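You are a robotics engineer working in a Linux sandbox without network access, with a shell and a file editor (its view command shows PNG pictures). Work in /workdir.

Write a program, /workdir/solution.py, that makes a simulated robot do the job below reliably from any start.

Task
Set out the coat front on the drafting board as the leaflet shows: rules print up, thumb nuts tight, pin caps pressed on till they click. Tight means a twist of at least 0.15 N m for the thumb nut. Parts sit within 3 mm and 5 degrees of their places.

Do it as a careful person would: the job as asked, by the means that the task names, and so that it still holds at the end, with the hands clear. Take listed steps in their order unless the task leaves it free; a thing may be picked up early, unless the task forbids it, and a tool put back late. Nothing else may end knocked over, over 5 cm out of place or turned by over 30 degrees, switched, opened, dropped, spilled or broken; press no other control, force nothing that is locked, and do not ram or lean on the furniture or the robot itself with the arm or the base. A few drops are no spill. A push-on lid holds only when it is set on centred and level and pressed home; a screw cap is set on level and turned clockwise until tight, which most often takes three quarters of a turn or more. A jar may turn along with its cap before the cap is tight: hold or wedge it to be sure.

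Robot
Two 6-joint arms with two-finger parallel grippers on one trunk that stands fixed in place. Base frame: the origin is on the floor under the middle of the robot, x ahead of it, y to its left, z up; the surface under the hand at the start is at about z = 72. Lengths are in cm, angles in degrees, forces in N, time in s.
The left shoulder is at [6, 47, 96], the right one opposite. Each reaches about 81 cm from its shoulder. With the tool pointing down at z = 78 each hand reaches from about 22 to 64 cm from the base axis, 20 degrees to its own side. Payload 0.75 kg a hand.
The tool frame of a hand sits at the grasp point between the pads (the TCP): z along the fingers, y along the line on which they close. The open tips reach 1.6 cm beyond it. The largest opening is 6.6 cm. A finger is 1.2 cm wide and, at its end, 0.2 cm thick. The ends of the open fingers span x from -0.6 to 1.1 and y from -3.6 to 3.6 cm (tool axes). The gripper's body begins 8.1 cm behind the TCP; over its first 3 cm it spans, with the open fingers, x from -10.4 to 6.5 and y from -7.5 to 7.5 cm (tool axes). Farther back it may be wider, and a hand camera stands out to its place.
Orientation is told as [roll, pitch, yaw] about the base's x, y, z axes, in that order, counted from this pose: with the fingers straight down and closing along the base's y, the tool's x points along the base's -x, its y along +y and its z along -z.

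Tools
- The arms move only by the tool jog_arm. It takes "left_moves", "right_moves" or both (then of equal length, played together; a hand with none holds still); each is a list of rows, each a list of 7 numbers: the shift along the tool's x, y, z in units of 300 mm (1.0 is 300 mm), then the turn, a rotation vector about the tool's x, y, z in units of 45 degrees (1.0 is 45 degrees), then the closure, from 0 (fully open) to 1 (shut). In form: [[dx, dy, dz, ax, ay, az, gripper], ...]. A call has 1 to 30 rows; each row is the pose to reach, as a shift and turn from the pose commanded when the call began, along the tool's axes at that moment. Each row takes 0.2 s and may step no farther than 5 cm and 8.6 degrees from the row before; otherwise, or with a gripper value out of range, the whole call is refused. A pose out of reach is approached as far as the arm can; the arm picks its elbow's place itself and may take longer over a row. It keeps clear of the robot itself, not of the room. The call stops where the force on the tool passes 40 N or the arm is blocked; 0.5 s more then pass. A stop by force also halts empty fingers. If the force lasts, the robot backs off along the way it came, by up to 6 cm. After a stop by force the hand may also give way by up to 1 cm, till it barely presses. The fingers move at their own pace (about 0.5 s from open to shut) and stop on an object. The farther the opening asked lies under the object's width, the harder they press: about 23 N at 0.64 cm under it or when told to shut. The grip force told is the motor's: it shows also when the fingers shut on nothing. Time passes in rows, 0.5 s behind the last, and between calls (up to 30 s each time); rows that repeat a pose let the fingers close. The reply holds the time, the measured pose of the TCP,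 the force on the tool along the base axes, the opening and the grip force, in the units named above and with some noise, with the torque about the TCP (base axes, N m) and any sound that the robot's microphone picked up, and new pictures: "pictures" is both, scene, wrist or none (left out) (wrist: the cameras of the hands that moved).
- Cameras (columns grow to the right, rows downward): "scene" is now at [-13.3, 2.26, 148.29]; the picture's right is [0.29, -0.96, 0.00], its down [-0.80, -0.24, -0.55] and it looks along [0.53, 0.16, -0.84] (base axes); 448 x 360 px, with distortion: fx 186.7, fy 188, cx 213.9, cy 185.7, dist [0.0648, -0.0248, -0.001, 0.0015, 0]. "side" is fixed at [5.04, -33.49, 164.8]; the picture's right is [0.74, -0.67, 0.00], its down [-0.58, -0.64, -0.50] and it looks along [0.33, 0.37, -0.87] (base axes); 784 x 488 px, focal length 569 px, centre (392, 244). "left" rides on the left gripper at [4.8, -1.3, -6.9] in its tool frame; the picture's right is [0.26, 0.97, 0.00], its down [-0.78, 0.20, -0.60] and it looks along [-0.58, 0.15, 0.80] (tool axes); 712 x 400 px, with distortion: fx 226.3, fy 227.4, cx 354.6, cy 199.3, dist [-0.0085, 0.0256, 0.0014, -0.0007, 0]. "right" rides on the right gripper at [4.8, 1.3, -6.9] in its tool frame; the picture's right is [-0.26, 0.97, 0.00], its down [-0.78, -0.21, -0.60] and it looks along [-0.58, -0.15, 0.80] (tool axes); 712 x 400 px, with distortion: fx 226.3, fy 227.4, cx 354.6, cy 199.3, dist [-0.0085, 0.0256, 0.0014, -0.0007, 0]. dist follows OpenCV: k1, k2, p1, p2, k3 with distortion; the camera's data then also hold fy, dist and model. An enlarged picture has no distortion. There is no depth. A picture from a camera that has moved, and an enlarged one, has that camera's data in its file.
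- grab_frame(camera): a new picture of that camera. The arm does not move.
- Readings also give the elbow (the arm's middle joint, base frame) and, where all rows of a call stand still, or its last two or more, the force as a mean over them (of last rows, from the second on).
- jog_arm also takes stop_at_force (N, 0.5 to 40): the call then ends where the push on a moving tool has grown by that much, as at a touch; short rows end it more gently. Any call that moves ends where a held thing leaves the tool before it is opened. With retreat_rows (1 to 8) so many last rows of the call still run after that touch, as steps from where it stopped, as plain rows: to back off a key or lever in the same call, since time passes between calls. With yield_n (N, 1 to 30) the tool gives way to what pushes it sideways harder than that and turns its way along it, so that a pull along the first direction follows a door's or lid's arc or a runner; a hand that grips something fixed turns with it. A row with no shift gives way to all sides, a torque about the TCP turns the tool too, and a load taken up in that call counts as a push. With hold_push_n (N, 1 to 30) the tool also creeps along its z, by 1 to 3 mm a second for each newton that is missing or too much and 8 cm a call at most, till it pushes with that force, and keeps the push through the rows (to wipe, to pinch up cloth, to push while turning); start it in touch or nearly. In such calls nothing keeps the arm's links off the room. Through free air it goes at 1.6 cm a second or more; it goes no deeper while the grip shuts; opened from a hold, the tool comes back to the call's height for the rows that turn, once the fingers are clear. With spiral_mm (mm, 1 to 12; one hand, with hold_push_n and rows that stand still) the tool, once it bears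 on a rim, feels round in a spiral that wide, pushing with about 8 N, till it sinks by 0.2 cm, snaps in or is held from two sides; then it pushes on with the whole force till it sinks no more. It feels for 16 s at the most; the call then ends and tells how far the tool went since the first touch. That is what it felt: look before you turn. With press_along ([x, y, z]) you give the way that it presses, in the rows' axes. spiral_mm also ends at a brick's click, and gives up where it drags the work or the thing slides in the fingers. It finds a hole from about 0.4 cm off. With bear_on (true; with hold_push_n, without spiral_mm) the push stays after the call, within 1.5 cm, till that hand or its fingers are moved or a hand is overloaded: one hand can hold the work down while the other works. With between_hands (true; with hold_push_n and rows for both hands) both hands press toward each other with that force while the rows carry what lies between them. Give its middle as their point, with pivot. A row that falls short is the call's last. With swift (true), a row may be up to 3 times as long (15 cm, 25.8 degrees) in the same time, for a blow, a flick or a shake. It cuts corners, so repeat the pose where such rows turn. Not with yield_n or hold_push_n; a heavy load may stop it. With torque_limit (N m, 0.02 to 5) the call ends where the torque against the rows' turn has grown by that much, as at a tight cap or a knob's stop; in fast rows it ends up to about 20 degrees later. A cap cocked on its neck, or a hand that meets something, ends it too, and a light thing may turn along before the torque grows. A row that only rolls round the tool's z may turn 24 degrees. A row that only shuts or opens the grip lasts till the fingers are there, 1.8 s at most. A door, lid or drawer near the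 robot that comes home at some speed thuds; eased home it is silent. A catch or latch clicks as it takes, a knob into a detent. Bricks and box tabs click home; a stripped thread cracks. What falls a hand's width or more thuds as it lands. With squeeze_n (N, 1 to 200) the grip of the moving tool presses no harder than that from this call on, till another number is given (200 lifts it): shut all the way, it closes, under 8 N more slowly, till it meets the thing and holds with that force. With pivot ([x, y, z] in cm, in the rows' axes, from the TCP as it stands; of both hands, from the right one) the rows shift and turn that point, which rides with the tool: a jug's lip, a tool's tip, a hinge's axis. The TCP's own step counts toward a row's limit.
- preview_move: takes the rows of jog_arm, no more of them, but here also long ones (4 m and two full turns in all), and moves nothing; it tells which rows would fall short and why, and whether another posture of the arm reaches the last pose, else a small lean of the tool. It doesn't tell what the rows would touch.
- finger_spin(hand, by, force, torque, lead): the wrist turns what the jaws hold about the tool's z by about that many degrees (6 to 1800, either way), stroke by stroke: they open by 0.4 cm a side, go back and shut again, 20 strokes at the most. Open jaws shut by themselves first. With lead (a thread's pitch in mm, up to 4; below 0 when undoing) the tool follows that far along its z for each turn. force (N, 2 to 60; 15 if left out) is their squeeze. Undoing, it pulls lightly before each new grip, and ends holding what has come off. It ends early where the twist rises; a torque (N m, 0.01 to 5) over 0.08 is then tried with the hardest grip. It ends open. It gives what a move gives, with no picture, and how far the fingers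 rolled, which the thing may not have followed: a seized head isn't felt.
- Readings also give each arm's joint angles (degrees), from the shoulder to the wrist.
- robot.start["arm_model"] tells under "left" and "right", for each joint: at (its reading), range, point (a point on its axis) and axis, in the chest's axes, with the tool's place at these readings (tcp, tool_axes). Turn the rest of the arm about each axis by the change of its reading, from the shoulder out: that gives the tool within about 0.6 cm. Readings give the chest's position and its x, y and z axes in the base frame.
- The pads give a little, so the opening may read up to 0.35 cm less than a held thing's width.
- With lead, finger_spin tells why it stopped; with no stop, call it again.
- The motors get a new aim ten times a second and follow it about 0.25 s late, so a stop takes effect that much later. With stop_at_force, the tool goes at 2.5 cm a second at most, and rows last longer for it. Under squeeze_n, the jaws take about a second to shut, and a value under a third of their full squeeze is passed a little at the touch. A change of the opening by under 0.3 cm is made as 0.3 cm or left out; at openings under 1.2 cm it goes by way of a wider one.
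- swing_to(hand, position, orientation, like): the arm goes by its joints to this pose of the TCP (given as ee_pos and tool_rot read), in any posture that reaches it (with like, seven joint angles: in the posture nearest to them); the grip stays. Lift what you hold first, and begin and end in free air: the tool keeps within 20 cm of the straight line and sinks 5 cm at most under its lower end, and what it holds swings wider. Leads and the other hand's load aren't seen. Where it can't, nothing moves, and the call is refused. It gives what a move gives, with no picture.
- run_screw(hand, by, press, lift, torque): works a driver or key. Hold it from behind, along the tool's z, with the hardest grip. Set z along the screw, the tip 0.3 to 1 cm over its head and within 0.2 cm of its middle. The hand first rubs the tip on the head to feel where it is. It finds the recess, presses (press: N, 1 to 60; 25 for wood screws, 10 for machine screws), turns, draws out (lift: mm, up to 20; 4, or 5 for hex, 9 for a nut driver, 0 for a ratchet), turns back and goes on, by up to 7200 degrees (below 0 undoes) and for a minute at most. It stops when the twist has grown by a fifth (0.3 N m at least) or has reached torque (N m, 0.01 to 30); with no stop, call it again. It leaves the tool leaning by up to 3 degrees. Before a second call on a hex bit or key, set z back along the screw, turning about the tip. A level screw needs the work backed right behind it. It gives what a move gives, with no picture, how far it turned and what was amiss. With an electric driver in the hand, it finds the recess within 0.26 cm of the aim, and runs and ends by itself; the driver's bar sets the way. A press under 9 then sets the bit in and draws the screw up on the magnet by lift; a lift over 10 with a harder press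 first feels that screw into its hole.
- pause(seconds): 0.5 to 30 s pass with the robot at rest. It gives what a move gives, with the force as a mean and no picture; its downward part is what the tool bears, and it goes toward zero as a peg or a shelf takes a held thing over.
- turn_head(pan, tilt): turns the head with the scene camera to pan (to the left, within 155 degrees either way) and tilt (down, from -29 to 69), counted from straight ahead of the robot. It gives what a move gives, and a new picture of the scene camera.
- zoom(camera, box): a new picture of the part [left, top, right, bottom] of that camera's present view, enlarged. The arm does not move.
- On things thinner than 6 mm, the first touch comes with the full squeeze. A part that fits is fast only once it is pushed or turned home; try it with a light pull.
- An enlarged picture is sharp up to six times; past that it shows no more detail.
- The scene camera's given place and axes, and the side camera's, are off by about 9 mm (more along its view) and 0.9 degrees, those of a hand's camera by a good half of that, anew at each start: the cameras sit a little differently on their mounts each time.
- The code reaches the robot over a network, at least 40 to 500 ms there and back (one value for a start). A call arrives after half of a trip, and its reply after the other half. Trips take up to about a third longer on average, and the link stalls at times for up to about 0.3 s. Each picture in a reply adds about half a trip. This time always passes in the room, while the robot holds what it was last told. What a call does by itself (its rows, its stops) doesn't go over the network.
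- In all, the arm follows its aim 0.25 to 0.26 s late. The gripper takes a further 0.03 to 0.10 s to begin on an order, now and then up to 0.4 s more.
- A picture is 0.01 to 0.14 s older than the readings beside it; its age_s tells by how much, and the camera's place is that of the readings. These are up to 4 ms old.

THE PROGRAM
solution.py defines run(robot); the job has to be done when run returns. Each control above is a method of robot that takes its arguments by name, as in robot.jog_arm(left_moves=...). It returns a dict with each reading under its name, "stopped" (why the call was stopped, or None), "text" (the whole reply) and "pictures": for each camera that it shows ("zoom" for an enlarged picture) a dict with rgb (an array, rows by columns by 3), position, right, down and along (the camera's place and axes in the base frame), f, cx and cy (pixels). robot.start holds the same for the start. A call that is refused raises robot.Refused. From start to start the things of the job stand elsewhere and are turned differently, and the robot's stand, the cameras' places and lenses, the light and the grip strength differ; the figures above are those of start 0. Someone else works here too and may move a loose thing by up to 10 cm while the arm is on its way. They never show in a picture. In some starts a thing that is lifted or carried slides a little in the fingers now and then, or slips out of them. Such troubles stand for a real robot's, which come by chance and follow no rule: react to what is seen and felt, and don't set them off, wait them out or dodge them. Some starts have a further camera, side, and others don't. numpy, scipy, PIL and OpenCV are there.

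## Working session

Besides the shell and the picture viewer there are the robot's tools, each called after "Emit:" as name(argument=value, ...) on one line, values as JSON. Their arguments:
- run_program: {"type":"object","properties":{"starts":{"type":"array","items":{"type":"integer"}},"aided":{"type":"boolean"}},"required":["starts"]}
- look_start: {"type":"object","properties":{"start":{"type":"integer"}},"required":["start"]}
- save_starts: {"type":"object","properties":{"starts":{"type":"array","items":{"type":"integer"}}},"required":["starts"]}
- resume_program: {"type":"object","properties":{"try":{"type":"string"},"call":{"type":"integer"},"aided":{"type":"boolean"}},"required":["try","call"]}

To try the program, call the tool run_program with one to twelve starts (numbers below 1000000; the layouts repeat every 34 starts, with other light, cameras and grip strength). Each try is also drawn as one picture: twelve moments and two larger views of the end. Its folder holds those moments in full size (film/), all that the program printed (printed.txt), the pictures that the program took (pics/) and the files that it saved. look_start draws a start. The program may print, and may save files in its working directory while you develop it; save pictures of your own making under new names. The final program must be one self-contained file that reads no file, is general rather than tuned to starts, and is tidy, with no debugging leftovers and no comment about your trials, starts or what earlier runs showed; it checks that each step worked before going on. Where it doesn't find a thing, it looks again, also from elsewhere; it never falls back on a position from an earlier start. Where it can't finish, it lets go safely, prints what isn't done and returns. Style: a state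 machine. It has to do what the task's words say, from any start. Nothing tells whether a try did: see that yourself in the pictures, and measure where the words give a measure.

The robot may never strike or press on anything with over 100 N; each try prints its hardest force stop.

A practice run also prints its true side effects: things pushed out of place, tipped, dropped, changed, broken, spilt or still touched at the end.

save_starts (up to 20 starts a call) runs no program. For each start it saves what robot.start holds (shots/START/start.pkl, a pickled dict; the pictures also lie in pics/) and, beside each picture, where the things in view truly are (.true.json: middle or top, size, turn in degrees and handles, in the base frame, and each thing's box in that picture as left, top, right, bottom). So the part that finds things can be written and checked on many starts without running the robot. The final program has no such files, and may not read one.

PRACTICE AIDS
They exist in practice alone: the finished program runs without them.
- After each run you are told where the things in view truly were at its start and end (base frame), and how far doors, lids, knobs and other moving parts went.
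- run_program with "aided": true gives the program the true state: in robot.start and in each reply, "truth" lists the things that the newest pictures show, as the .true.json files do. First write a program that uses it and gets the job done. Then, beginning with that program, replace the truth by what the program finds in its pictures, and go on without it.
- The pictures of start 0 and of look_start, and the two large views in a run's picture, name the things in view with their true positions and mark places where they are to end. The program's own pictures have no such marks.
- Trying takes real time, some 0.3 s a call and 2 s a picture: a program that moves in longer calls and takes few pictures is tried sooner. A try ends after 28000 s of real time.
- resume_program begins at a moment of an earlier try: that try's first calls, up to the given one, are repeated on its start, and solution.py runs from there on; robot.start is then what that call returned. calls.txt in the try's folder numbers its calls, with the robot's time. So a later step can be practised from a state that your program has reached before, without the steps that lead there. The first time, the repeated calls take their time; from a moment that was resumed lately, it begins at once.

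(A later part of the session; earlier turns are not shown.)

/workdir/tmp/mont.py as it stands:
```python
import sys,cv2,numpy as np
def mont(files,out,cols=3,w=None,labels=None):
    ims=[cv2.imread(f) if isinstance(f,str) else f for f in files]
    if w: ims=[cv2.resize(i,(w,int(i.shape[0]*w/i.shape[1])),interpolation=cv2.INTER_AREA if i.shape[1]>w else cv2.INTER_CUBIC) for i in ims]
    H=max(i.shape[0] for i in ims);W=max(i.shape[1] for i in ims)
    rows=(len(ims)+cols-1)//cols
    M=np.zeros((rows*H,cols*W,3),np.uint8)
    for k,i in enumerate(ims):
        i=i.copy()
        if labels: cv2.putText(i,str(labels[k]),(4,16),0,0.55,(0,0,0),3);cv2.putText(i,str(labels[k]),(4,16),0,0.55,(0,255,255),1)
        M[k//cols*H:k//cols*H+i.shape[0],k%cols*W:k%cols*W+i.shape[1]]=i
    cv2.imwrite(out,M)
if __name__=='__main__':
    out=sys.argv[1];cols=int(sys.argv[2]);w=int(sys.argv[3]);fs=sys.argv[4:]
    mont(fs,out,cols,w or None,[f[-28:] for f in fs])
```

```bash
cd /workdir && cat src/50_parts.py
```

```text
# ----------------------------------------------------------------------------
# What the parts look like. A part's frame: middle of its underside, z up
# ----------------------------------------------------------------------------

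SPINS = np.arange(0, -360, -10) * DEG  # clockwise, as a nut is screwed on


class Shape:
    """An edge model with a colour: log red and log blue over green, which sheen pales and glare may whiten."""
    OUTLINE, CREASE, HOLE, BARE = range(4)
    shade = 0.0  # how much darker it may be where it is expected than where it is sought

    def __init__(self, name, chroma, palest, levels=(0, 9), glare=0.0):
        self.name, self.chroma = name, np.array(chroma, np.float32)
        self.palest, self.levels, self.glare = palest, levels, glare

    def likeness(self, logs, slack=1.0):
        chroma, level = logs[..., ::2] - logs[..., 1:2], logs.mean(-1)
        share = np.clip(chroma @ self.chroma / (self.chroma @ self.chroma + 1e-9), self.palest, 1.5)
        darkest, brightest = self.levels[0] - self.shade * (slack > 1), self.levels[1]
        off = ((chroma - share[..., None] * self.chroma) ** 2).sum(-1) + (level - np.clip(level, darkest, brightest)) ** 2
        spread = slack * (0.09 + 0.07 * share * np.linalg.norm(self.chroma))
        like = np.exp(-0.5 * off / spread ** 2) * np.minimum(0.3 + share, 1) ** 2
        return like if slack == 1 else np.maximum(like, self.glare * np.clip((logs.min(-1) - 4.95) / 0.35, 0, 1))

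    def tint(self, view, points):
        """How like the colour the picture is at those of the points that it shows."""
        points = points[view.shows(points)]
        if not len(points):
            return 0.0
        return float(self.likeness(view.sample(view.log, view.project(points)[None]), 1.7).mean())

    def image(self, view):
        return view.log

    def score(self, profiles, at, kinds, scale):
        logs = cv2.blur(profiles, (3, 1))
        level, like = np.exp(logs), self.likeness(logs, 2.3)
        bright = level.mean(-1)
        step = np.linalg.norm(level[:, at - 2] - level[:, at + 2], axis=-1)
        inside, outside = np.maximum(like[:, at - 4], like[:, at - 7]), like[:, at + 5]
        member = np.clip(inside * 3, 0.4, 1)
        darker = np.clip(3 * (1 - bright[:, at + 3] / bright[:, at - 3]), 0, 1)
        gate = np.choose(kinds[:, None], [member * np.clip(1.3 - outside / (inside + 0.02), 0.2, 1),
                                          member * 0.6, member * (0.3 + 0.7 * darker), np.full(inside.shape, 0.5)])
        contrast = step / (np.maximum(bright[:, at - 4], bright[:, at + 4]) + 20)
        return step, np.clip((contrast - 0.04) / 0.2, 0, 1) * gate

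    def fit(self, view, T, prior, reaches, anchor=None):
        fit = fit_edges(view, self, T, prior, reaches, anchor)
        fit.merit = self.merit(view, fit) if fit.seen else 0.0
        fit.inputs = (self.name, T, prior, reaches, anchor, fit.T, fit.merit)  #D
        return fit

    def best_fit(self, view, T, prior, starts=8, reaches=(6, 3, 2)):
        """The best of several fits begun around T, as far off as the prior allows."""
        random = np.random.default_rng(0)
        best = self.fit(view, T, prior, reaches)
        for jolt in random.multivariate_normal(np.zeros(6), np.linalg.inv(prior), starts):
            if best.merit < 0.9:
                best = max(best, self.fit(view, nudged(T, jolt), prior, reaches, T))
        return best

    def middle_of(self, T):
        return apply(T, self.middle)

    def doubt(self, T, level, height, degrees):
        """Information matrix of a resting part's pose that is known to within so many cm and degrees."""
        lever = twists_about(self.middle_of(T), T[:3, :3], T[:3, 3])
        lever[:3, :3] = np.eye(3)
        spread = np.r_[level, level, height, np.minimum(self.looseness * degrees, 15) * DEG]
        return np.linalg.inv(lever * spread ** 2 @ lever.T)


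class Plate(Shape):
    """A flat rule with holes."""
    height, shade = 0.5, 0.9
    leeway = 0.25  # how much too high the fingers may take it

    def __init__(self, name, outline, spine, width, holes, *colour):
        super().__init__(name, *colour)
        self.outline, self.spine, self.width = outline, np.array(spine), width
        self.holes = np.c_[holes, np.zeros((len(holes), 2))]
        self.rim = polyline(outline, 0.3, True)
        self.bores = np.vstack([polyline(circle(hole[:2], 0.355, 12, 0, -2 * np.pi), 1, True) for hole in self.holes])
        self.radius = np.linalg.norm(outline, axis=1).max()
        cells = grid(np.arange(-15, 15, 0.13), np.arange(-5, 2, 0.13), [self.height])
        depth = np.array([cv2.pointPolygonTest(np.float32(outline), (x, y), True) for x, y, _ in cells])
        self.surface, self.inner = cells[depth > 0], cells[depth > 0.25][::11]
        self.middle = self.surface.mean(0) - UP * self.height / 2
        self.hull = self.rim[::4, :3]
        self.straight = len(outline) == 4
        self.reversible = self.straight and abs(sum(holes)) < 0.1
        self.looseness = np.array([0.05 if self.straight else 0.4, 0.6, 1])
        self.holds, self.hold_costs = self.grasps()

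    def grasps(self):
        """Tool poses, in the part's frame, that pinch it edge to edge, and what speaks against each."""
        at, flip, tilt = grid(np.arange(len(self.spine)), [0, 180], np.arange(-50, 51, 5)).T
        yaw = heading(np.gradient(self.spine, axis=0).T)[at] + flip * DEG
        R = tool_down(yaw, tilt * DEG)
        tips = np.c_[self.spine[at], FINGER[-1, 1] * np.abs(np.sin(tilt * DEG)) - 0.05]
        unseen = ((tips[:, None] - self.hull) * rot(2, yaw)[:, None, :, 0]).sum(2).max(1) - 5.5
        offset = np.linalg.norm(tips[:, :2] - self.middle[:2], axis=1)
        return poses(R, tips - R @ [PAD, 0, TIP])[:, None], (offset / 6) ** 2 + np.maximum(unseen, 0) / 8

    def edges(self, view, T):
        top, bottom = (view.project(apply(T, self.rim[:, :3] + z * UP)) for z in (self.height, 0))
        facing = ((apply(inv(T), view.camera[:3, 3]) - self.rim[:, :3]) * self.rim[:, 6:]).sum(1) > 0
        run = view.project(apply(T, self.rim[:, :3] + 0.01 * self.rim[:, 3:6])) - bottom
        depth = np.abs(((top - bottom) * run[:, ::-1]) @ [1, -1]) / (np.linalg.norm(run, axis=1) + 1e-9)
        deep = facing & (depth > 3)
        groups = [(self.rim[~facing], 1, self.OUTLINE), (self.rim[facing & ~deep], 0.5, self.OUTLINE),
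                  (self.rim[deep], 0, self.OUTLINE), (self.rim[deep], 1, self.CREASE), (self.bores, 1, self.HOLE)]
        return visible(view, T, [(rows + np.r_[0, 0, share * self.height, np.zeros(6)], kind) for rows, share, kind in groups])

    def merit(self, view, fit):
        """From 0 to 1: how well outline, holes and colour bear the fit out."""
        outline, holes = (fit.agrees[fit.kinds == kind] for kind in (self.OUTLINE, self.HOLE))
        fit.in_sight = len(outline) / len(self.rim)
        fit.parts = outline.sum() / (len(outline) + 2), holes.sum() / (len(holes) + 1), self.tint(view, apply(fit.T, self.inner))  #D
        return (outline.sum() / (len(outline) + 2) * min(1.0, 0.4 + 0.85 * hole_share(fit))
                * min(1.0, 0.3 + 1.3 * self.tint(view, apply(fit.T, self.inner))))

    def paint(self, mask, view, T):
        for z in (0, self.height):
            fill(mask, view.project(apply(T, self.rim[:, :3] + z * UP)))

    def guesses(self, view, centre, half):
        """Poses within half of centre at which the colour matches the outline; best first."""
        scale, size = 3, int(3 * self.radius + 6)
        plan, points = likeness_plan(self, view, centre + self.height * UP, half + size / scale, scale)
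        found = []
        for yaw in np.arange(0, 180 if self.straight else 360, 4) * DEG if (plan > 0.3).sum() > 30 else ():
            drawing = np.zeros((2 * size + 1, 2 * size + 1), np.float32)
            fill(drawing, (self.outline @ rot(2, yaw)[:2, :2].T * scale)[:, ::-1] + size)
            around = cv2.dilate(drawing, np.ones((5, 5))) - drawing
            match = cv2.matchTemplate(plan, drawing / drawing.sum() - 0.8 * around / around.sum(), cv2.TM_CCORR)
            found += [(value, yaw, points[row + size, column + size]) for value, row, column in peaks(match, 2, 5)]
        result = []
        for value, yaw, point in sorted(found, key=lambda entry: -entry[0]):
            if value > 0.06 and len(result) < 4 and all(np.linalg.norm(point - T[:3, 3]) > 2.5 for T in result):
                result.append(flat(*point[:2], centre[2], yaw))
        return result

    def detect(self, view, centre, half):
        """Fits of the part within half of centre, which is at the height of what it lies on."""
        fits = []
        for guess in self.guesses(view, centre, half):
            fit = self.fit(view, guess, self.doubt(guess, 1.5, 0.8, 6), (10, 5, 3, 2))
            if self.straight and fit.merit > 0.12:
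                fit = self.slid(view, fit)
            fits.append(fit)
        return fits

    def slid(self, view, fit):
        """The best fit of a straight rule that is slid along itself, or turned end for end."""
        steps = np.arange(-6, 6.1, 0.15)
        ring = np.c_[circle((0, 0), 0.6, 8), np.full(8, self.height)]
        end = np.abs(self.outline[0, 0])
        marks = [(hole + self.height * UP, hole + ring) for hole in self.holes]
        marks += [([side * (end + 0.45), 0, self.height], [[side * (end - 0.3), 0, self.height]]) for side in (-1, 1)]
        for T in [fit.T] + [fit.T @ flat(0, 0, 0, np.pi)] * (not self.reversible):
            contrast = np.zeros(len(steps))
            for bare, coloured in marks:
                points = apply(T, np.vstack([bare, coloured]) + steps[:, None, None] * [1, 0, 0])
                like = self.likeness(logs := view.sample(view.log, view.project(points)), 1.7)
                apart = np.minimum(np.abs(logs[:, 1:] - logs[:, :1]).max(2), 0.4)
                contrast += (like[:, 1:] * apart).mean(1) * view.shows(points[:, 0])
            for step in steps[np.argmax(contrast)], 0:
                fit = max(fit, self.fit(view, T @ flat(step, 0, 0), self.doubt(T, 0.5, 0.8, 3), (6, 3, 2)),
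                          key=lambda each: each.merit + hole_share(each))
        return fit


class Round(Shape):
    """A turned part: a coloured body and what sticks out below it, each given by its profile of (radius, z)."""
    looseness = np.array([1, 1, 15])

    def __init__(self, name, profiles, sides, top, bottom, *colour):
        super().__init__(name, *colour)
        self.sides = sides
        self.pieces = [np.vstack([np.c_[circle((0, 0), r, sides), np.full(sides, z)] for r, z in profile]) for profile in profiles]
        self.radius, self.base, self.height = self.pieces[0][:, 0].max(), profiles[0][0][1], profiles[0][-1][1]
        self.width, self.middle, self.holes = 2 * self.radius, UP * (self.base + self.height) / 2, np.zeros((1, 3))
        self.leeway = 0.7 * (self.height - self.base) / 2
        self.faces = [[(polyline(circle((0, 0), abs(r), sides)[::int(np.sign(r))], 0.14, True) + np.r_[z * UP, np.zeros(6)],
                        self.CREASE if r > 0 else self.HOLE) for r in radii] for radii, z in ((top, self.height), (bottom, 0))]
        cells = grid(*[np.arange(-1.3, 1.31, 0.13)] * 2, np.linspace(0, self.height, 21))
        bounds = np.array([point for profile in profiles[::-1] for point in profile]).T
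        self.surface = cells[np.hypot(*cells.T[:2]) <= np.interp(cells[:, 2], bounds[1], bounds[0])]
        self.inner = self.middle + grid(*[[-0.45, 0, 0.45]] * 2, [-0.2, 0.2]) * self.radius
        self.hull = np.vstack(self.pieces)[::sides // 4]
        tilt, above = grid(np.arange(-180, 180, 5) * DEG, [0, 0.55] if self.height > 2 else [0]).T[..., None]
        R = tool_down(SPINS, tilt)
        self.holds = poses(R, self.middle + above[..., None] * UP - R @ [PAD, 0, TIP - 0.35])
        self.hold_costs = 8 * above.ravel()

    def hulls(self, view, T):
        for piece in self.pieces:
            pixels = view.project(apply(T, piece)).astype(np.float32)
            order = cv2.convexHull(pixels, returnPoints=False).ravel()
            yield piece[order], pixels[order]

    def edges(self, view, T):
        hulls, groups = list(self.hulls(view, T)), []
        eye = apply(inv(T), view.camera[:3, 3])[2]
        in_front = 0 if eye > self.base else len(hulls) - 1

        def depth_in(hull, rows):
            return np.array([cv2.pointPolygonTest(hull[1], tuple(u), True) for u in view.project(apply(T, rows[:, :3]))])

        for k, (corners, _) in enumerate(hulls):
            steps = np.roll(corners, -1, 0) - corners
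            ends = np.cumsum(np.linalg.norm(steps, axis=1))
            marks = np.arange(0.07, ends[-1], 0.14)
            at = np.searchsorted(ends, marks)
            along = steps[at] / np.linalg.norm(steps[at], axis=1, keepdims=True)
            points = corners[at] + steps[at] - along * (ends[at] - marks)[:, None]
            rows = np.c_[points, along, points - corners.mean(0)]
            if k != in_front:
                rows = rows[depth_in(hulls[in_front], rows) < -1.5]
            groups.append((rows, self.BARE if k else self.OUTLINE))
        if not -1 < eye < self.height + 1:
            groups += [(rows[depth_in(hulls[0], rows) > 3], kind) for rows, kind in self.faces[int(eye < 0)]]
        return visible(view, T, groups)

    def merit(self, view, fit):
        """From 0 to 1: how well outline, other edges and colour bear the fit out."""
        outline, others = fit.agrees[fit.kinds == self.OUTLINE], fit.agrees[fit.kinds != self.OUTLINE]
        fit.in_sight = view.shows(apply(fit.T, self.hull)).mean()
        fit.parts = outline.sum() / (len(outline) + 2), (others.sum() + 3) / (len(others) + 4), self.tint(view, apply(fit.T, self.inner))  #D
        return (outline.sum() / (len(outline) + 2) * min(1.0, 0.6 + 0.5 * (others.sum() + 3) / (len(others) + 4))
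                * min(1.0, 0.35 + 1.5 * self.tint(view, apply(fit.T, self.inner))))

    def paint(self, mask, view, T):
        for _, pixels in self.hulls(view, T):
            fill(mask, pixels)

    def spots(self, view, centre, half):
        """Middles of round patches of the colour within half of centre; best first."""
        scale = 5
        plan, points = likeness_plan(self, view, centre + self.middle, half, scale)
        blob = cv2.GaussianBlur(plan, (0, 0), 0.55 * self.radius * scale) - cv2.GaussianBlur(plan, (0, 0), 1.5 * self.radius * scale)
        return [points[row, column] for value, row, column in peaks(blob, 12, int(1.6 * self.radius * scale)) if value > 0.07]

    def attitudes(self, view, middle, reaches, spread=0.8):
        """Fits of the part around a middle: upright, upside down and lying in every direction."""
        turns = [np.eye(3), rot(0, np.pi)] + [rot(2, yaw) @ rot(1, np.pi / 2) for yaw in np.arange(12) * 30 * DEG]
        for k, R in enumerate(turns):
            T = pose(R, middle - R @ self.middle)
            yield self.fit(view, T, self.doubt(T, spread, spread, 2 if k < 2 else 12), reaches)

    def flipped(self, T):
        return T @ pose(rot(0, np.pi), 2 * self.middle)

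    def support(self, fit):
        """Ranks rival attitudes: edges beyond the outline count for one, and none reaches below the table."""
        others = fit.agrees[fit.kinds != self.OUTLINE]
        sunk = max(0, TABLE_Z - 0.5 - apply(fit.T, self.hull)[:, 2].min())
        return fit.merit + 0.1 * np.tanh((2.5 * others.sum() - 1.5 * len(others)) / 20) + 0.02 * fit.T[2, 2] - 0.2 * sunk

    def detect(self, view, centre, half):
        """Fits of the part within half of centre, which is at the height of what it lies on."""
        fits = []
        for spot in self.spots(view, centre, half):
            tried = []
            for fit in self.attitudes(view, spot, (5, 3, 2)):
                tried.append(fit)
                if not 0.25 < tried[0].merit < 0.8:
                    break
            fits.append(max(tried, key=self.support))
        return fits


def hole_share(fit):
    holes = fit.agrees[fit.kinds == Shape.HOLE]
    return holes.sum() / (len(holes) + 1)


def visible(view, T, groups):
    """Edge points in sight as fit_edges takes them, from groups of (rows, kind)."""
    rows = np.vstack([group for group, _ in groups])
    kinds = np.concatenate([np.full(len(group), kind) for group, kind in groups])
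    seen = view.shows(apply(T, rows[:, :3]), 0.08)
    return rows[seen, :3], rows[seen, 3:6], rows[seen, 6:], kinds[seen]


def fill(mask, pixels):
    cv2.fillPoly(mask, [np.round(np.clip(pixels, -3000, 3000) * 16).astype(np.int32)], 1, shift=4)


def peaks(image, count, apart):
    image = image.copy()
    for _ in range(count):
        row, column = np.unravel_index(image.argmax(), image.shape)
        yield image[row, column], row, column
        cv2.circle(image, (int(column), int(row)), apart, -1, -1)


def likeness_plan(shape, view, centre, half, scale):
    """Seen from above, how like the shape's colour each point is; 0 where it is out of sight."""
    logs, points = view.plan(view.log, centre, half, scale)
    coarse = points[::3, ::3]
    seen = view.shows(coarse.reshape(-1, 3), 0.3).reshape(coarse.shape[:2]).astype(np.float32)
    return (shape.likeness(logs) * cv2.resize(seen, logs.shape[:2])).astype(np.float32), points


def armhole(*colour):
    t = np.linspace(0, 1, 60)[:, None]
    spine = (1 - t) ** 3 * [-5.7, 0] + 3 * t * (1 - t) * ((1 - t) * [-2.17, -6.9] + t * [2.73, -1.15]) + t ** 3 * [5.7, 0]
    mask = np.zeros((700, 1600), np.uint8)
    for centre, radius in [(point, 0.7) for point in spine] + [(spine[0], 1.05), (spine[-1], 1.05)]:
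        cv2.circle(mask, tuple(np.round((centre + [8, 5]) * 100).astype(int).tolist()), round(radius * 100), 1, -1)
    contour = cv2.findContours(mask, cv2.RETR_EXTERNAL, cv2.CHAIN_APPROX_NONE)[0][0]
    outline = cv2.approxPolyDP(contour, 1.6, True)[::-1, 0] / 100 - [8, 5]
    return Plate('armhole template', outline, spine[10:51:4], 1.4, [-5.7, 5.7], *colour)


def rule(name, length, holes, *colour):
    spine = [(x, 0) for x in np.linspace(-0.44, 0.44, 15) * length]
    return Plate(name, rectangle((0, 0), length, 2.0), spine, 2.0, holes, *colour)


LONG = rule('long rule', 28.8, [-13, -7.6, 1.6, 13], (0.59, -0.70), 0.65)
TOP_RULE = rule('top rule', 16.2, [-6.5, -0.4, 6.5], (0, 0), 1, (5.2, 9))
CHEST_RULE = rule('chest rule', 16.2, [-6.5, 6.5], (0.85, -0.11), 0.4)
WAIST_RULE = rule('waist rule', 16.2, [-6.5, 6.5], (-0.42, 0.36), 0.4)
POCKET_RULE = rule('pocket rule', 16.2, [-6.5, 6.5], (0.09, -0.85), 0.3)
LAPEL = rule('lapel rule', 23.9, [-10.74, 10.74], (-0.6, -0.48), 0.6)
ARMHOLE = armhole((0.36, 0.62), 0.25)
NUT = Round('thumb nut', [[(1.3, 0.5), (1.3, 1.5)], [(0.6, 0), (0.6, 0.5)]], 12, [1.3, -0.33], [-0.33], (0.27, -1.15), 0.5, (0, 9), 0.6)
CAP = Round('pin cap', [[(0.8, 0), (0.8, 1.5), (0.773, 1.6), (0.7, 1.673), (0.6, 1.7)]], 32, [], [-0.33], (0.06, -0.07), 1, (3.0, 4.75))
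PEG = Round('button peg', [[(0.8, 1.2), (0.8, 2.75), (0.767, 2.875), (0.675, 2.967), (0.55, 3.0)],
                           [(0.26, 0), (0.4, 0.1), (0.4, 1.2)]], 32, [], [], (0.45, 0.2), 0.22)
```

```bash
cd /workdir && cat src/30_board.py src/debug.py; cat lg cl
```

```text
# ----------------------------------------------------------------------------
# The drafting board. Its frame: middle of the top face, x toward TOP, y toward the labels
# ----------------------------------------------------------------------------

TABLE_Z, BOARD_Z = 72.0, 74.0
BOARD_SIZE = (34.0, 24.0)
TOP, CHEST, WAIST, POCKET, SIDE, FRONT = 13.5, 2.1, -7.1, -12.5, 6.5, -6.5
PINS = {(TOP, SIDE): 2.3, (TOP, -0.4): 2.3, (TOP, FRONT): 1.8, (CHEST, SIDE): 2.3, (CHEST, FRONT): 1.8,
        (WAIST, SIDE): 1.8, (WAIST, FRONT): 2.3, (POCKET, SIDE): 1.8, (POCKET, FRONT): 1.8}
PIN_WIDTH = 0.6
STUDS = [pin for pin in PINS if pin[0] in (TOP, POCKET) and pin[1] in (SIDE, FRONT)]
BUTTONHOLES = [(-2.5, -9.8), (-8.8, -9.8)]
PRINTED = ([[(x, -8.5), (x, 9.0)] for x in (TOP, CHEST, WAIST, POCKET)]
           + [[(-16.0, y), (15.5, y)] for y in (SIDE, FRONT)] + [[(WAIST, FRONT), (TOP, -0.4)]])
LABEL = ((WAIST, 10.4), 4.4, 1.8)


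class Board:
    """The board's printed lines, its outline and the rules laid on it, as an edge model."""
    LINE, RIM, PATCH, RULE = range(4)

    def __init__(self, things):
        self.T, self.things, self.found_at, self.adrift = None, things, [], False
        groups = ([(polyline(line, 0.4), self.LINE) for line in PRINTED]
                  + [(polyline(rectangle((0, 0), *BOARD_SIZE), 0.6, True), self.RIM)]
                  + [(polyline(rectangle(*LABEL), 0.4, True), self.PATCH)]
                  + [(polyline(circle(hole, 0.45, 10), 1, True), self.PATCH) for hole in BUTTONHOLES])
        samples = np.vstack([group for group, _ in groups])
        kinds = np.concatenate([np.full(len(group), kind) for group, kind in groups])
        free = np.linalg.norm(samples[:, None, :2] - np.array(list(PINS)), axis=2).min(1) > 0.9
        self.samples, self.kinds = samples[free], kinds[free]

    def corners(self):
        return apply(self.T, np.c_[rectangle((0, 0), *BOARD_SIZE), np.zeros(4)])

    def under(self, point, margin=0.0):
        return (np.abs(apply(inv(self.T), point)[:2]) < np.array(BOARD_SIZE) / 2 + margin).all()

    def image(self, view):
        return view.log

    def edges(self, view, T):
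        hidden, groups = np.zeros(view.rgb.shape[:2], np.uint8), []

        def add(rows, kinds):
            u = view.project(apply(T, rows[:, :3])).astype(int)
            keep = cv2.dilate(hidden, np.ones((9, 9)))[u[:, 1], u[:, 0]] == 0
            groups.append((rows[keep], kinds[keep]))

        for k in np.argsort([-thing.T[2, 3] for thing in self.things]):
            thing = self.things[k]
            local = inv(self.T) @ thing.T
            if thing.place and thing.place.done and isinstance(thing.shape, Plate):
                points, along, outward, kinds = thing.shape.edges(view, T @ local)
                rows = np.c_[apply(local, points), along @ local[:3, :3].T, outward @ local[:3, :3].T]
                rows = rows[kinds == Plate.OUTLINE][::2]
                add(rows, np.full(len(rows), self.RULE + k))
            if self.under(thing.middle, thing.shape.radius + 3):
                thing.shape.paint(hidden, view, T @ local)
        seen = view.shows(apply(T, self.samples[:, :3]), 0.3)
        add(self.samples[seen], self.kinds[seen])
        rows, kinds = (np.concatenate(column) for column in zip(*groups))
        return rows[:, :3], rows[:, 3:6], rows[:, 6:], kinds

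    def score(self, profiles, at, kinds, scale):
        rows, red = np.arange(len(profiles))[:, None], profiles[..., 0]
        smooth, total = cv2.blur(red, (3, 1)), np.cumsum(red, 1)
        wide = np.clip(np.round(0.16 * scale + 3), 3, 10).astype(int)[:, None]
        core = np.maximum(wide // 2 - 1, 1)
        middle = (total[rows, at + core] - total[rows, at - core - 1]) / (2 * core + 1)
        left, right = smooth[rows, at - wide], smooth[rows, at + wide]
        line = (left + right) / 2 - middle - 0.3 * np.abs(left - right)
        level = np.exp(smooth)
        step = (level[:, at - 2] - level[:, at + 2]) / np.maximum(level[:, at - 6], level[:, at + 6])
        score = np.choose(kinds[:, None], [line, step, -step], mode='clip')
        strength = np.clip((score - 0.05) / 0.2, 0, 1)
        for kind in np.unique(kinds[kinds >= self.RULE]):
            own, shape = kinds == kind, self.things[kind - self.RULE].shape
            score[own], strength[own] = shape.score(profiles[own], at, np.full(own.sum(), shape.OUTLINE), scale[own])
        return score, strength

    def follow(self, view):
        """Fits the board in a view; if it has been pushed or slid (adrift), it is moved with all that lies on it."""
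        fit = fit_edges(view, self, self.T, stiffness(0.5, 1.0), (6, 3, 2))
        if fit.seen > 100 and fit.share < 0.65:
            for guess in [self.T] + self.guesses(view, self.T[:3, 3], 31)[:2]:
                other = fit_edges(view, self, guess, stiffness(1, 1), (16, 8, 4, 2))
                if other.agreeing > max(100, 1.3 * fit.agreeing) and other.share > 0.65:
                    fit = other
            log('!! board doubted', fit.seen, fit.agreeing, tw(twist_between(self.T, fit.T)))  #D
        T = flat(*fit.T[:2, 3], BOARD_Z, heading(fit.T[:2, 0]))
        moved = np.abs(apply(T @ inv(self.T), self.corners()) - self.corners()).max()
        doubt = 0.2 + 0.02 * np.linalg.norm(view.camera[:3, 3] - T[:3, 3])
        if fit.agreeing > 100 and fit.share > 0.65 and (moved > doubt or self.adrift):
            log('!! BOARD MOVED', fit.seen, fit.agreeing, tw(twist_between(self.T, fit.T)))  #D
            self.move_to(T)
            self.adrift = False
        return fit

    def move_to(self, T):
        for thing in self.things:
            if self.under(thing.middle):
                thing.T = T @ inv(self.T) @ thing.T
        self.T = T

    def guesses(self, view, centre, half):
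        """Poses of the board in the square around centre, by matching its drawing; best first."""
        scale = 3
        plan, points = view.plan(cv2.GaussianBlur(view.log[..., 0], (0, 0), 0.7), centre, half, scale)
        plan = np.clip(cv2.GaussianBlur(plan - cv2.medianBlur(plan, 5), (0, 0), 1), -0.1, 0.02)
        ink = self.samples[self.kinds == self.LINE, :2]
        found, size = [], 19 * scale
        for yaw in np.arange(0, 360, 3) * DEG:
            drawing = np.zeros((2 * size + 1, 2 * size + 1), np.float32)
            spots = np.round(ink @ rot(2, yaw)[:2, :2].T * scale).astype(int) + size
            drawing[spots[:, 0], spots[:, 1]] = -1
            match = cv2.matchTemplate(plan, cv2.GaussianBlur(drawing, (0, 0), 1), cv2.TM_CCOEFF_NORMED)
            row, column = np.unravel_index(match.argmax(), match.shape)
            found.append((match.max(), flat(*points[row + size, column + size], yaw)))
        return [T for _, T in sorted(found, key=lambda entry: -entry[0])]

import pickle, time, os, sys, traceback
np.set_printoptions(precision=2, suppress=True, linewidth=200)
_OUT = open('out.txt', 'a') if not os.environ.get('OFFLINE') else None
_MOVES = []
_N = [0]
def log(*a):
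    print(*a, file=_OUT, flush=True)
def lean(T): return round(np.arccos(np.clip(-T[2, 2], -1, 1)) / DEG)
def tw(d): return np.r_[d[:3] * 10, d[3:] / DEG]
def trace_move(arm, before, goal, terms, moved, free):
    _MOVES.append((arm.name, before, goal, arm.q, arm.command, terms, moved, free, arm.reply['time'], arm.force, arm.slack.x.copy()))
def dump(name, obj):
    pickle.dump(obj, open(name, 'wb'))
def keep(view, tag, *fits, **extra):
    view.marks = [f.marks for f in fits + (getattr(view, 'board_fit', None),) if hasattr(f, 'marks')]
    _N[0] += 1
    os.makedirs('v', exist_ok=True)
    d = {k: v for k, v in view.__dict__.items() if k in ('focal', 'centre', 'dist', 'told', 'camera', 'tool', 'opening', 'q', 'mount', 'marks')}
    d['png'] = cv2.imencode('.png', view.rgb[..., ::-1])[1]
    d.update(extra); d['inputs'] = [f.inputs for f in fits if hasattr(f, 'inputs')]
    dump('v/%04d_%s.pkl' % (_N[0], tag), d)
    return _N[0]
def load(f):
    d = pickle.load(open(f, 'rb'))
    v = View.__new__(View)
    v.__dict__.update(d)
    v.rgb = np.ascontiguousarray(cv2.imdecode(d['png'], 1)[..., ::-1])
    v.log = np.log(v.rgb.astype(np.float32) + 12)
    return v
def drawn(v, z=1):
    im = cv2.resize(v.rgb[..., ::-1], None, fx=z, fy=z, interpolation=cv2.INTER_CUBIC)
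    for u, ok in getattr(v, 'marks', []):
        for a, g in zip(u, ok):
            a = np.clip((a + .5) * z - .5, -50, 5000)
            cv2.circle(im, (int(round(a[0] * 16)), int(round(a[1] * 16))), 14, (255, 255, 0) if g else (0, 0, 255), -1, cv2.LINE_AA, 4)
    return im
class Counted:
    def __init__(self, robot):
        self._robot, self.start, self.Refused, self.n, self.last = robot, robot.start, robot.Refused, 0, robot.start
    def __getattr__(self, name):
        def call(**a):
            self.n += 1
            try: r = getattr(self._robot, name)(**a)
            except self.Refused as e:
                log('REFUSED', name, e); raise
            if 'left_joint angles' in r: self.last = {k: r.get(k) for k in ('time', 'left_joint angles', 'right_joint angles')}
            t = r['text']
            _TEXT.write('#%d %s %s\n%s\n' % (self.n, name, {k: (len(v), np.round(v[-1], 4).tolist()) if k.endswith('_moves') else v for k, v in a.items()}, t)); _TEXT.flush()
            return r
        return call
_TEXT = open('text.txt', 'a') if not os.environ.get('OFFLINE') else None
def _key(r): return np.r_[r['time'], r['left_joint angles'], r['right_joint angles']]
def checkpoint(robot, state, tag=''):
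    names = {id(v): k for k, v in globals().items() if isinstance(v, (type, Shape))}
    class P(pickle.Pickler):
        def persistent_id(self, o): return 'robot' if o is robot else ('drop' if isinstance(o, View) else names.get(id(o)))
    os.makedirs('ck', exist_ok=True)
    with open('ck/%05d.pkl' % robot.n, 'wb') as f: P(f).dump(state)
    with open('ck/index.txt', 'a') as f: print(robot.n, *_key(robot.last), file=f)
    log('== checkpoint call', robot.n, 't', robot.last['time'], tag)
def restore(robot):
    import glob
    if robot.start['time'] < 1: return None
    best = (9e9,)
    for f in glob.glob('/workdir/runs/*/ck/index.txt'):
        for row in np.loadtxt(f, ndmin=2):
            best = min(best, (np.abs(row[1:] - _key(robot.start)).sum(), f, int(row[0])))
    log('restore', best)
    robot.n = best[2]
    return unpickle(best[1].replace('index.txt', '%05d.pkl' % best[2]), robot)
def unpickle(path, robot=None):
    class U(pickle.Unpickler):
        def persistent_load(self, k): return robot if k == 'robot' else None if k == 'drop' else globals()[k]
    return U(open(path, 'rb')).load()
STOP = [None]
def trace_state(job):
    r = job.robot
    if job.state.name in ('CHOOSE', 'TIGHTEN', 'RUN_DOWN', 'PRESS', 'PLAN', 'SEARCH', 'INSERT'): checkpoint(r, job, job.state.name + ' %d ' % sum(p.done for p in job.places) + (job.place.shape.name if job.place else ''))
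    else: log('==', job.state.name, 'call', r.n, 't', r.last['time'])
    if STOP[0] and STOP[0](job): job.state = State.FINISH; STOP[0] = None
def debug_run(robot):
    robot = Counted(robot)
    job = restore(robot) or Job(robot)
    try: job.run()
    except Exception:
        log(traceback.format_exc()); print(traceback.format_exc()[-600:])
    dump('moves.pkl', _MOVES)
#!/bin/bash
# lg RUN PATTERN [tail]
grep -E "$2" runs/$1/out.txt | cut -c1-175 | tail -n ${3:-60}
#!/usr/bin/env python3
# cl RUN FROM TO [hand]: one line for each call
import sys,re
run,a,b=sys.argv[1],int(sys.argv[2]),int(sys.argv[3])
for blk in re.split(r'(?m)^#(?=\d+ )',open(f'/workdir/runs/{run}/text.txt').read())[1:]:
    n=int(blk.split()[0])
    if a<=n<=b:
        head=blk.splitlines()[0]; h='left' if 'left' in head else 'right'
        g=lambda k:(re.search(r'(?m)^'+k+r': (.*)',blk) or [0,''])[1]
        rows=re.search(r"_moves': \((\d+)",head)
        extra=[l[:110] for l in blk.splitlines()[1:] if l.startswith(('stopped','heard')) or 'reach' in l]
        print(n,head.split()[1],h[0],rows[1] if rows else '',g('time'),g(h+'_ee_pos'),g(h+'_tool_rot'),'F',g(h+'_contact_force'),'o',g(h+'_opening'),g(h+'_grasp_force'),*extra)
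```

```bash
cd /workdir && grep -n "peg" runs/042_start51/out.txt | head -3; awk '/checkpoint.*peg/{f=1} f' runs/042_start51/out.txt | grep -v "^    [rz] \|   board" | cut -c1-190 | tail -60
```

```text
12:1 search [41.16 45.61 74.  ] ['long rule', 'top rule', 'chest rule', 'waist rule', 'pocket rule', 'lapel rule', 'armhole template', 'thumb nut', 'pin cap', 'button peg']
21:4 search [41.16 57.61 74.  ] ['long rule', 'chest rule', 'waist rule', 'pocket rule', 'lapel rule', 'armhole template', 'thumb nut', 'pin cap', 'button peg']
31:8 search [41.16 -4.39 74.  ] ['chest rule', 'waist rule', 'pocket rule', 'armhole template', 'thumb nut', 'pin cap', 'button peg']
== LOCATE call 1287 t 2453.2
181 button peg examine 0.35 -> 0.25 [31.07 23.35 76.28] lean 7
182 button peg locate 0.25 1.00 [31.12 23.38 74.37] [-4.3  -3.61 15.74  4.31 -5.15  1.06]
!! SETBACK in LOCATE button peg -> CHOOSE
== checkpoint call 1289 t 2454.8 CHOOSE 17 button peg
== checkpoint call 1289 t 2454.8 SEARCH 17 button peg
183 search [31.55 23.74 74.  ] ['button peg']
184 search [31.55 23.74 74.  ] ['button peg']
185 button peg examine 0.75 -> 0.93 [43.07 20.3  75.76] lean 91
  scan button peg 0.93 1.00 [43.88 20.13 74.8 ]
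== checkpoint call 1292 t 2465.3 CHOOSE 17 button peg
== LOCATE call 1292 t 2465.3
186 button peg examine 0.85 -> 0.45 [44.3  20.08 73.84] lean 4
187 button peg locate 0.45 1.00 [44.19 19.96 72.32] [ 24.08  -2.8  -25.11 -12.24 -90.66  -1.28]
188 button peg examine 0.60 -> 0.50 [43.97 20.02 74.83] lean 0
  scan button peg 0.50 1.00 [43.83 20.15 75.34]
!! SETBACK in LOCATE button peg -> CHOOSE
== checkpoint call 1295 t 2468.2 CHOOSE 17 button peg
== checkpoint call 1295 t 2468.2 SEARCH 17 button peg
189 search [43.88 20.13 74.  ] ['button peg']
190 search [43.88 20.13 74.  ] ['button peg']
191 button peg examine 0.92 -> 0.87 [43.92 20.21 74.71] lean 90
  scan button peg 0.87 1.00 [43.93 20.17 74.69]
== checkpoint call 1298 t 2478.6 CHOOSE 17 button peg
== LOCATE call 1298 t 2478.6
192 button peg examine 0.76 -> 0.40 [44.16 19.99 74.15] lean 6
193 button peg locate 0.40 1.00 [44.1  19.86 72.31] [ 22.61  -3.97 -23.8   -7.15 -88.41   5.2 ]
194 button peg examine 0.50 -> 0.40 [43.47 20.18 76.31] lean 6
  scan button peg 0.40 1.00 [43.47 20.29 76.28]
!! SETBACK in LOCATE button peg -> CHOOSE
== checkpoint call 1301 t 2482.8 CHOOSE 17 button peg
== checkpoint call 1301 t 2482.8 SEARCH 17 button peg
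195 search [43.93 20.17 74.  ] ['button peg']
196 button peg examine 0.67 -> 0.42 [43.79 20.77 76.61] lean 2
  scan button peg 0.42 1.00 [43.82 20.91 76.92]
197 button peg examine 0.41 -> 0.18 [49.91  9.38 76.  ] lean 82
  scan button peg 0.18 1.00 [50.12  9.17 75.96]
198 button peg examine 0.48 -> 0.18 [49.75  8.35 76.11] lean 89
  scan button peg 0.18 1.00 [49.73  8.38 76.08]
199 search [43.93 20.17 74.  ] ['button peg']
200 button peg examine 0.69 -> 0.82 [43.7  20.12 75.22] lean 91
  scan button peg 0.82 1.00 [43.92 20.17 74.69]
== checkpoint call 1307 t 2493.2 CHOOSE 17 button peg
== LOCATE call 1307 t 2493.2
201 button peg examine 0.76 -> 0.93 [43.99 20.05 74.49] lean 91
202 button peg locate 0.93 0.94 [41.82 20.24 74.79] [ 0.06 -0.15  0.82 16.41 -0.67 -0.79]
== checkpoint call 1309 t 2496.4 PLAN 17 button peg
!! SETBACK in PLAN button peg -> LOCATE
== LOCATE call 1309 t 2496.4
203 button peg examine 0.90 -> 0.96 [43.93 20.12 74.74] lean 91
204 button peg locate 0.96 1.00 [41.83 20.22 74.78] [  0.05  -0.22  -0.14 -12.26   0.56   0.27]
== checkpoint call 1311 t 2501.0 PLAN 17 button peg
!! SETBACK in PLAN button peg -> LOCATE
== LOCATE call 1311 t 2501.0
205 button peg examine 0.80 -> 0.95 [44.01 20.02 74.42] lean 91
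206 button peg locate 0.95 0.94 [41.84 20.24 74.79] [ 0.11  0.17  0.13 23.5  -1.16 -0.41]
== checkpoint call 1313 t 2505.8 PLAN 17 button peg
!! SETBACK in PLAN button peg -> LOCATE
== FINISH call 1313 t 2505.8
== REPORT call 1315 t 2512.2
```

```bash
cd /workdir && grep -v "^    [rz] \|   board" runs/042_start52/out.txt | cut -c1-190 | tail -50; cat tmp/pl3.py; cat tmp/th.py; cat tmp/v2.py
```

```text
== CHECK call 295 t 539.0
61 long rule refit 0.87 0.81 [ 0.03 -0.51  1.57 -0.52 -0.01 -0.07]
CHECK long rule 0.87 [ 0.18 -0.51  0.39  0.12 -0.51  0.88  0.01 -0.51  1.71 -0.12 -0.5   2.74]
== checkpoint call 297 t 543.8 CHOOSE 1 long rule
== CHECK call 297 t 543.8
62 long rule refit 0.81 1.00 [-0.19 -0.52  2.41 -0.98 -0.01 -0.15]
CHECK long rule 0.81 [ 0.16 -0.53  0.2   0.02 -0.52  1.12 -0.23 -0.51  2.68 -0.53 -0.5   4.62]
== checkpoint call 298 t 546.0 PRESS 1 long rule
  press left tilt 0 [-0.59  1.77 -1.98  0.33  0.06  0.06] [-3.4  3.4  3.2]
   push 4 [-0.23  2.08 -3.89  0.3   0.18 -0.15] [-4.7  5.5  4.4] False
   rubbed [ 2.27  1.42 -3.95 -0.22 -0.16  0.12] [ 1.3 -2.9  3.3]
   push 4 [ 2.    1.93 -4.02 -0.03 -0.08  0.13] [ 3.5 -5.7  7.8] False
   rubbed [ 2.42  3.06 -4.09  0.2   0.14  0.15] [-2.1  2.8  6.9]
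  TOUCH long rule (13.5, -6.5) -0.02
== CHECK call 308 t 567.9
63 long rule refit 0.86 1.00 [ 0.07 -1.19  2.14 -0.85 -0.01 -0.12]
CHECK long rule 0.86 [ 0.35 -1.2   0.21  0.23 -1.2   1.01  0.03 -1.19  2.38 -0.21 -1.18  4.07]
== checkpoint call 310 t 572.3 PRESS 1 long rule
  press left tilt 0 [ 0.32 -0.31 -0.92 -0.1  -0.15  0.09] [ 1.3 -1.9  2.9]
   push 4 [-0.68  1.31 -3.59  0.11  0.03  0.26] [-3.1  7.6  5.8] False
   rubbed [-1.83  0.11 -3.47  0.2  -0.08 -0.02] [-3.   5.5  4.3]
   push 4 [-2.29  0.93 -3.64  0.41  0.   -0.02] [-2.2  3.9  8.3] False
   rubbed [-1.28 -1.62 -3.72 -0.11 -0.24 -0.13] [ 1.2 -1.1  6.8]
  TOUCH long rule (13.5, -6.5) -0.03
== CHECK call 320 t 594.9
64 long rule refit 0.78 1.00 [ 0.52 -0.2  -1.83  0.21  0.    0.06]
CHECK long rule 0.78 [ 0.39 -0.2  -1.35  0.45 -0.2  -1.55  0.54 -0.2  -1.89  0.65 -0.19 -2.32]
== checkpoint call 322 t 599.9 CHOOSE 2 long rule
== CHECK call 322 t 599.9
65 top rule refit 0.98 1.00 [ 0.5   0.09 -0.65 -0.   -0.23  0.08]
CHECK top rule 0.98 [ 0.5  -0.   -0.91  0.5   0.08 -0.67  0.5   0.18 -0.39]
== checkpoint call 326 t 612.7 CHOOSE 3 top rule
== checkpoint call 326 t 612.7 SEARCH 3 chest rule
66 search [43.3  -3.46 74.  ] ['chest rule']
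  scan chest rule 0.98 1.00 [45.58 -5.96 72.09]
== checkpoint call 327 t 614.2 CHOOSE 3 chest rule
== LOCATE call 327 t 614.2
67 chest rule locate 0.98 1.00 [45.54 -5.91 71.85] [-0.2   0.48  0.04 -0.02 -0.71 -0.06]
== checkpoint call 328 t 615.8 PLAN 3 chest rule
!! SETBACK in PLAN chest rule -> LOCATE
== LOCATE call 328 t 615.8
68 chest rule locate 0.98 1.00 [45.54 -5.92 71.85] [ 0.03 -0.04 -0.01 -0.02 -0.71 -0.02]
== checkpoint call 329 t 618.9 PLAN 3 chest rule
!! SETBACK in PLAN chest rule -> LOCATE
== LOCATE call 329 t 618.9
69 chest rule locate 0.98 1.00 [45.54 -5.91 71.84] [ 0.04  0.08 -0.11 -0.02 -0.68 -0.  ]
== checkpoint call 330 t 622.0 PLAN 3 chest rule
!! SETBACK in PLAN chest rule -> LOCATE
== FINISH call 330 t 622.0
== REPORT call 332 t 629.1
import sys; sys.path[:0]=['tmp']
from picfit import *
job=job_at(sys.argv[1],int(sys.argv[2])); th=job.thing; sh=th.shape; board=job.board
print(sh.name,th.middle,'board',board.T[:2,3],heading(board.T[:2,0])/DEG,'place',job.place.T[:2,3])
ter=Terrain(board,without=th)
spots,_=resting_spots(board,ter,sh)
print(len(spots),'spots; board y',np.unique(np.round((inv(board.T)@spots)[:,1,3])))
for arm in job.hands.arms:
    print(arm.name,tw(arm.calibration.x[12:]),arm.calibration.x[:6]/DEG)
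    c=hold_efforts(arm,ter,sh,np.array([th.T]+job.place.poses)); print('  src/place',c.min((1,2)))
    c=hold_efforts(arm,ter,sh,spots).min((1,2)); print('  spots ok',np.isfinite(c).sum(),c.min())
    for nm,S in (('src',th.T),):
        T=(S@sh.holds).reshape(-1,4,4); q,span=arm.calibration.postures(T); k=span.argmin(); print('  min span',span.min(),q[k]/DEG)
import sys; sys.path[:0]=['tmp']
from picfit import *
job=job_at(sys.argv[1],int(sys.argv[2]))
for t in job.things: print(t.shape.name,t.middle,'%.0f'%(heading(t.T[:2,0])/DEG),'lean %.0f'%(np.arccos(t.T[2,2])/DEG),'q %.2f'%t.quality,bool(t.place))
import sys,glob,os
os.environ['OFFLINE']='1'
sys.path[:0]=['dev','tmp']
from lib import *
from mont import mont
fs=[f for p in sys.argv[3:] for f in sorted(glob.glob(p))]
mont([drawn(load(f)) for f in fs],'tmp/m1.png',int(sys.argv[1]),int(sys.argv[2]) or None,[f[5:8]+f[14:].replace('/v/',' ')[:-4] for f in fs])
```

```bash
cd /workdir && awk '/checkpoint.*peg/{f=1} f' runs/042_start51/out.txt | grep -v "   board" | cut -c1-190 | head -60; python3 tmp/v2.py 3 600 "runs/042_start51/v/017[6-9]*" "runs/042_start51/v/018[0-6]*" "runs/042_start51/v/020[34]*"
```

```text
== checkpoint call 1254 t 2411.6 PLAN 17 button peg
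plan left final [-2.5 -9.8 -1.2] tilts [10, 10] hold [0.11 0.   3.39] sweep 0 [0.56 0.21 0.35 0.  ]
== PICK call 1254 t 2411.6
176 button peg refit 0.95 1.00 [ 0.4  -0.93 -0.12 -0.46 -0.04  4.51]
    r 0.17 [ 0.99 -0.63  3.14] [0.3 0.5 2.2]
    r 0.00 [-0.3   0.12  2.13] [-1.9  4.8  4.2]
    r -0.12 [-0.08 -0.9  -0.39] [ 2.4 -4.1  2.2]
  down [-0.08 -0.9  -0.39 -0.36  0.02  0.18] [ 2.4 -4.1  2.2]
  shut [-0.15 -0.92 -0.06 -0.27 -0.18  0.02] [-0.4  4.3  3.6] 1.43 32.8
== CARRY call 1266 t 2427.1
177 button peg refit 0.79 0.78 [-0.14 -0.36 -0.88  0.18  0.09  0.85]
== checkpoint call 1269 t 2434.6 INSERT 17 button peg
178 button peg refit 0.80 0.78 [ 0.39  0.09  0.05 -0.09  0.05  6.59]
    z 1.40 [ 0.6  -0.29 -0.05] off 0.67 [ 2.1 -0.3  3.2] 
    z 1.40 [-0.9   0.28 -0.5 ] off 0.94 [-4.3  5.4  1. ] 
    z 1.40 [ 0.12 -1.29  1.46] off 1.30 [ 5.2 -7.7 -5.8] 
    z 1.40 [-0.42 -0.08 -0.15] off 0.42 [ 0.8 -2.3  3.3] 
    z 1.10 [-0.01  0.37 -0.33] off 0.37 [-5.4  4.5  4. ] 
    z 0.80 [ 2.66 -0.67  2.55] off 2.74 [-1.   1.2  9.8] 
    z 0.80 [ 1.79 -0.48  1.73] off 1.85 [3.2 0.1 7.2] 
    z 0.50 [ 1.79 -0.14  4.27] off 1.80 [ 1.3  0.3 17.2] 
179 button peg refit 0.70 0.84 [ 0.21  0.3   1.56  2.25 -3.27  4.94]
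  INSERT button peg 0 True shift 0 off 0.12 height 0.69 of 0.75 [0.69]
== CHECK call 1284 t 2449.4
180 button peg refit 0.11 1.00 [-0.81 -1.13 -3.61  0.44 -0.91  2.3 ]
CHECK button peg 0.11 [-0.81 -1.13 -3.61]
!! SETBACK in CHECK button peg -> LOCATE
== LOCATE call 1287 t 2453.2
181 button peg examine 0.35 -> 0.25 [31.07 23.35 76.28] lean 7
182 button peg locate 0.25 1.00 [31.12 23.38 74.37] [-4.3  -3.61 15.74  4.31 -5.15  1.06]
!! SETBACK in LOCATE button peg -> CHOOSE
== checkpoint call 1289 t 2454.8 CHOOSE 17 button peg
== checkpoint call 1289 t 2454.8 SEARCH 17 button peg
183 search [31.55 23.74 74.  ] ['button peg']
184 search [31.55 23.74 74.  ] ['button peg']
185 button peg examine 0.75 -> 0.93 [43.07 20.3  75.76] lean 91
  scan button peg 0.93 1.00 [43.88 20.13 74.8 ]
== checkpoint call 1292 t 2465.3 CHOOSE 17 button peg
== LOCATE call 1292 t 2465.3
186 button peg examine 0.85 -> 0.45 [44.3  20.08 73.84] lean 4
187 button peg locate 0.45 1.00 [44.19 19.96 72.32] [ 24.08  -2.8  -25.11 -12.24 -90.66  -1.28]
188 button peg examine 0.60 -> 0.50 [43.97 20.02 74.83] lean 0
  scan button peg 0.50 1.00 [43.83 20.15 75.34]
!! SETBACK in LOCATE button peg -> CHOOSE
== checkpoint call 1295 t 2468.2 CHOOSE 17 button peg
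== checkpoint call 1295 t 2468.2 SEARCH 17 button peg
189 search [43.88 20.13 74.  ] ['button peg']
190 search [43.88 20.13 74.  ] ['button peg']
191 button peg examine 0.92 -> 0.87 [43.92 20.21 74.71] lean 90
  scan button peg 0.87 1.00 [43.93 20.17 74.69]
== checkpoint call 1298 t 2478.6 CHOOSE 17 button peg
== LOCATE call 1298 t 2478.6
192 button peg examine 0.76 -> 0.40 [44.16 19.99 74.15] lean 6
193 button peg locate 0.40 1.00 [44.1  19.86 72.31] [ 22.61  -3.97 -23.8   -7.15 -88.41   5.2 ]
194 button peg examine 0.50 -> 0.40 [43.47 20.18 76.31] lean 6
  scan button peg 0.40 1.00 [43.47 20.29 76.28]
!! SETBACK in LOCATE button peg -> CHOOSE
== checkpoint call 1301 t 2482.8 CHOOSE 17 button peg
== checkpoint call 1301 t 2482.8 SEARCH 17 button peg
195 search [43.93 20.17 74.  ] ['button peg']
```

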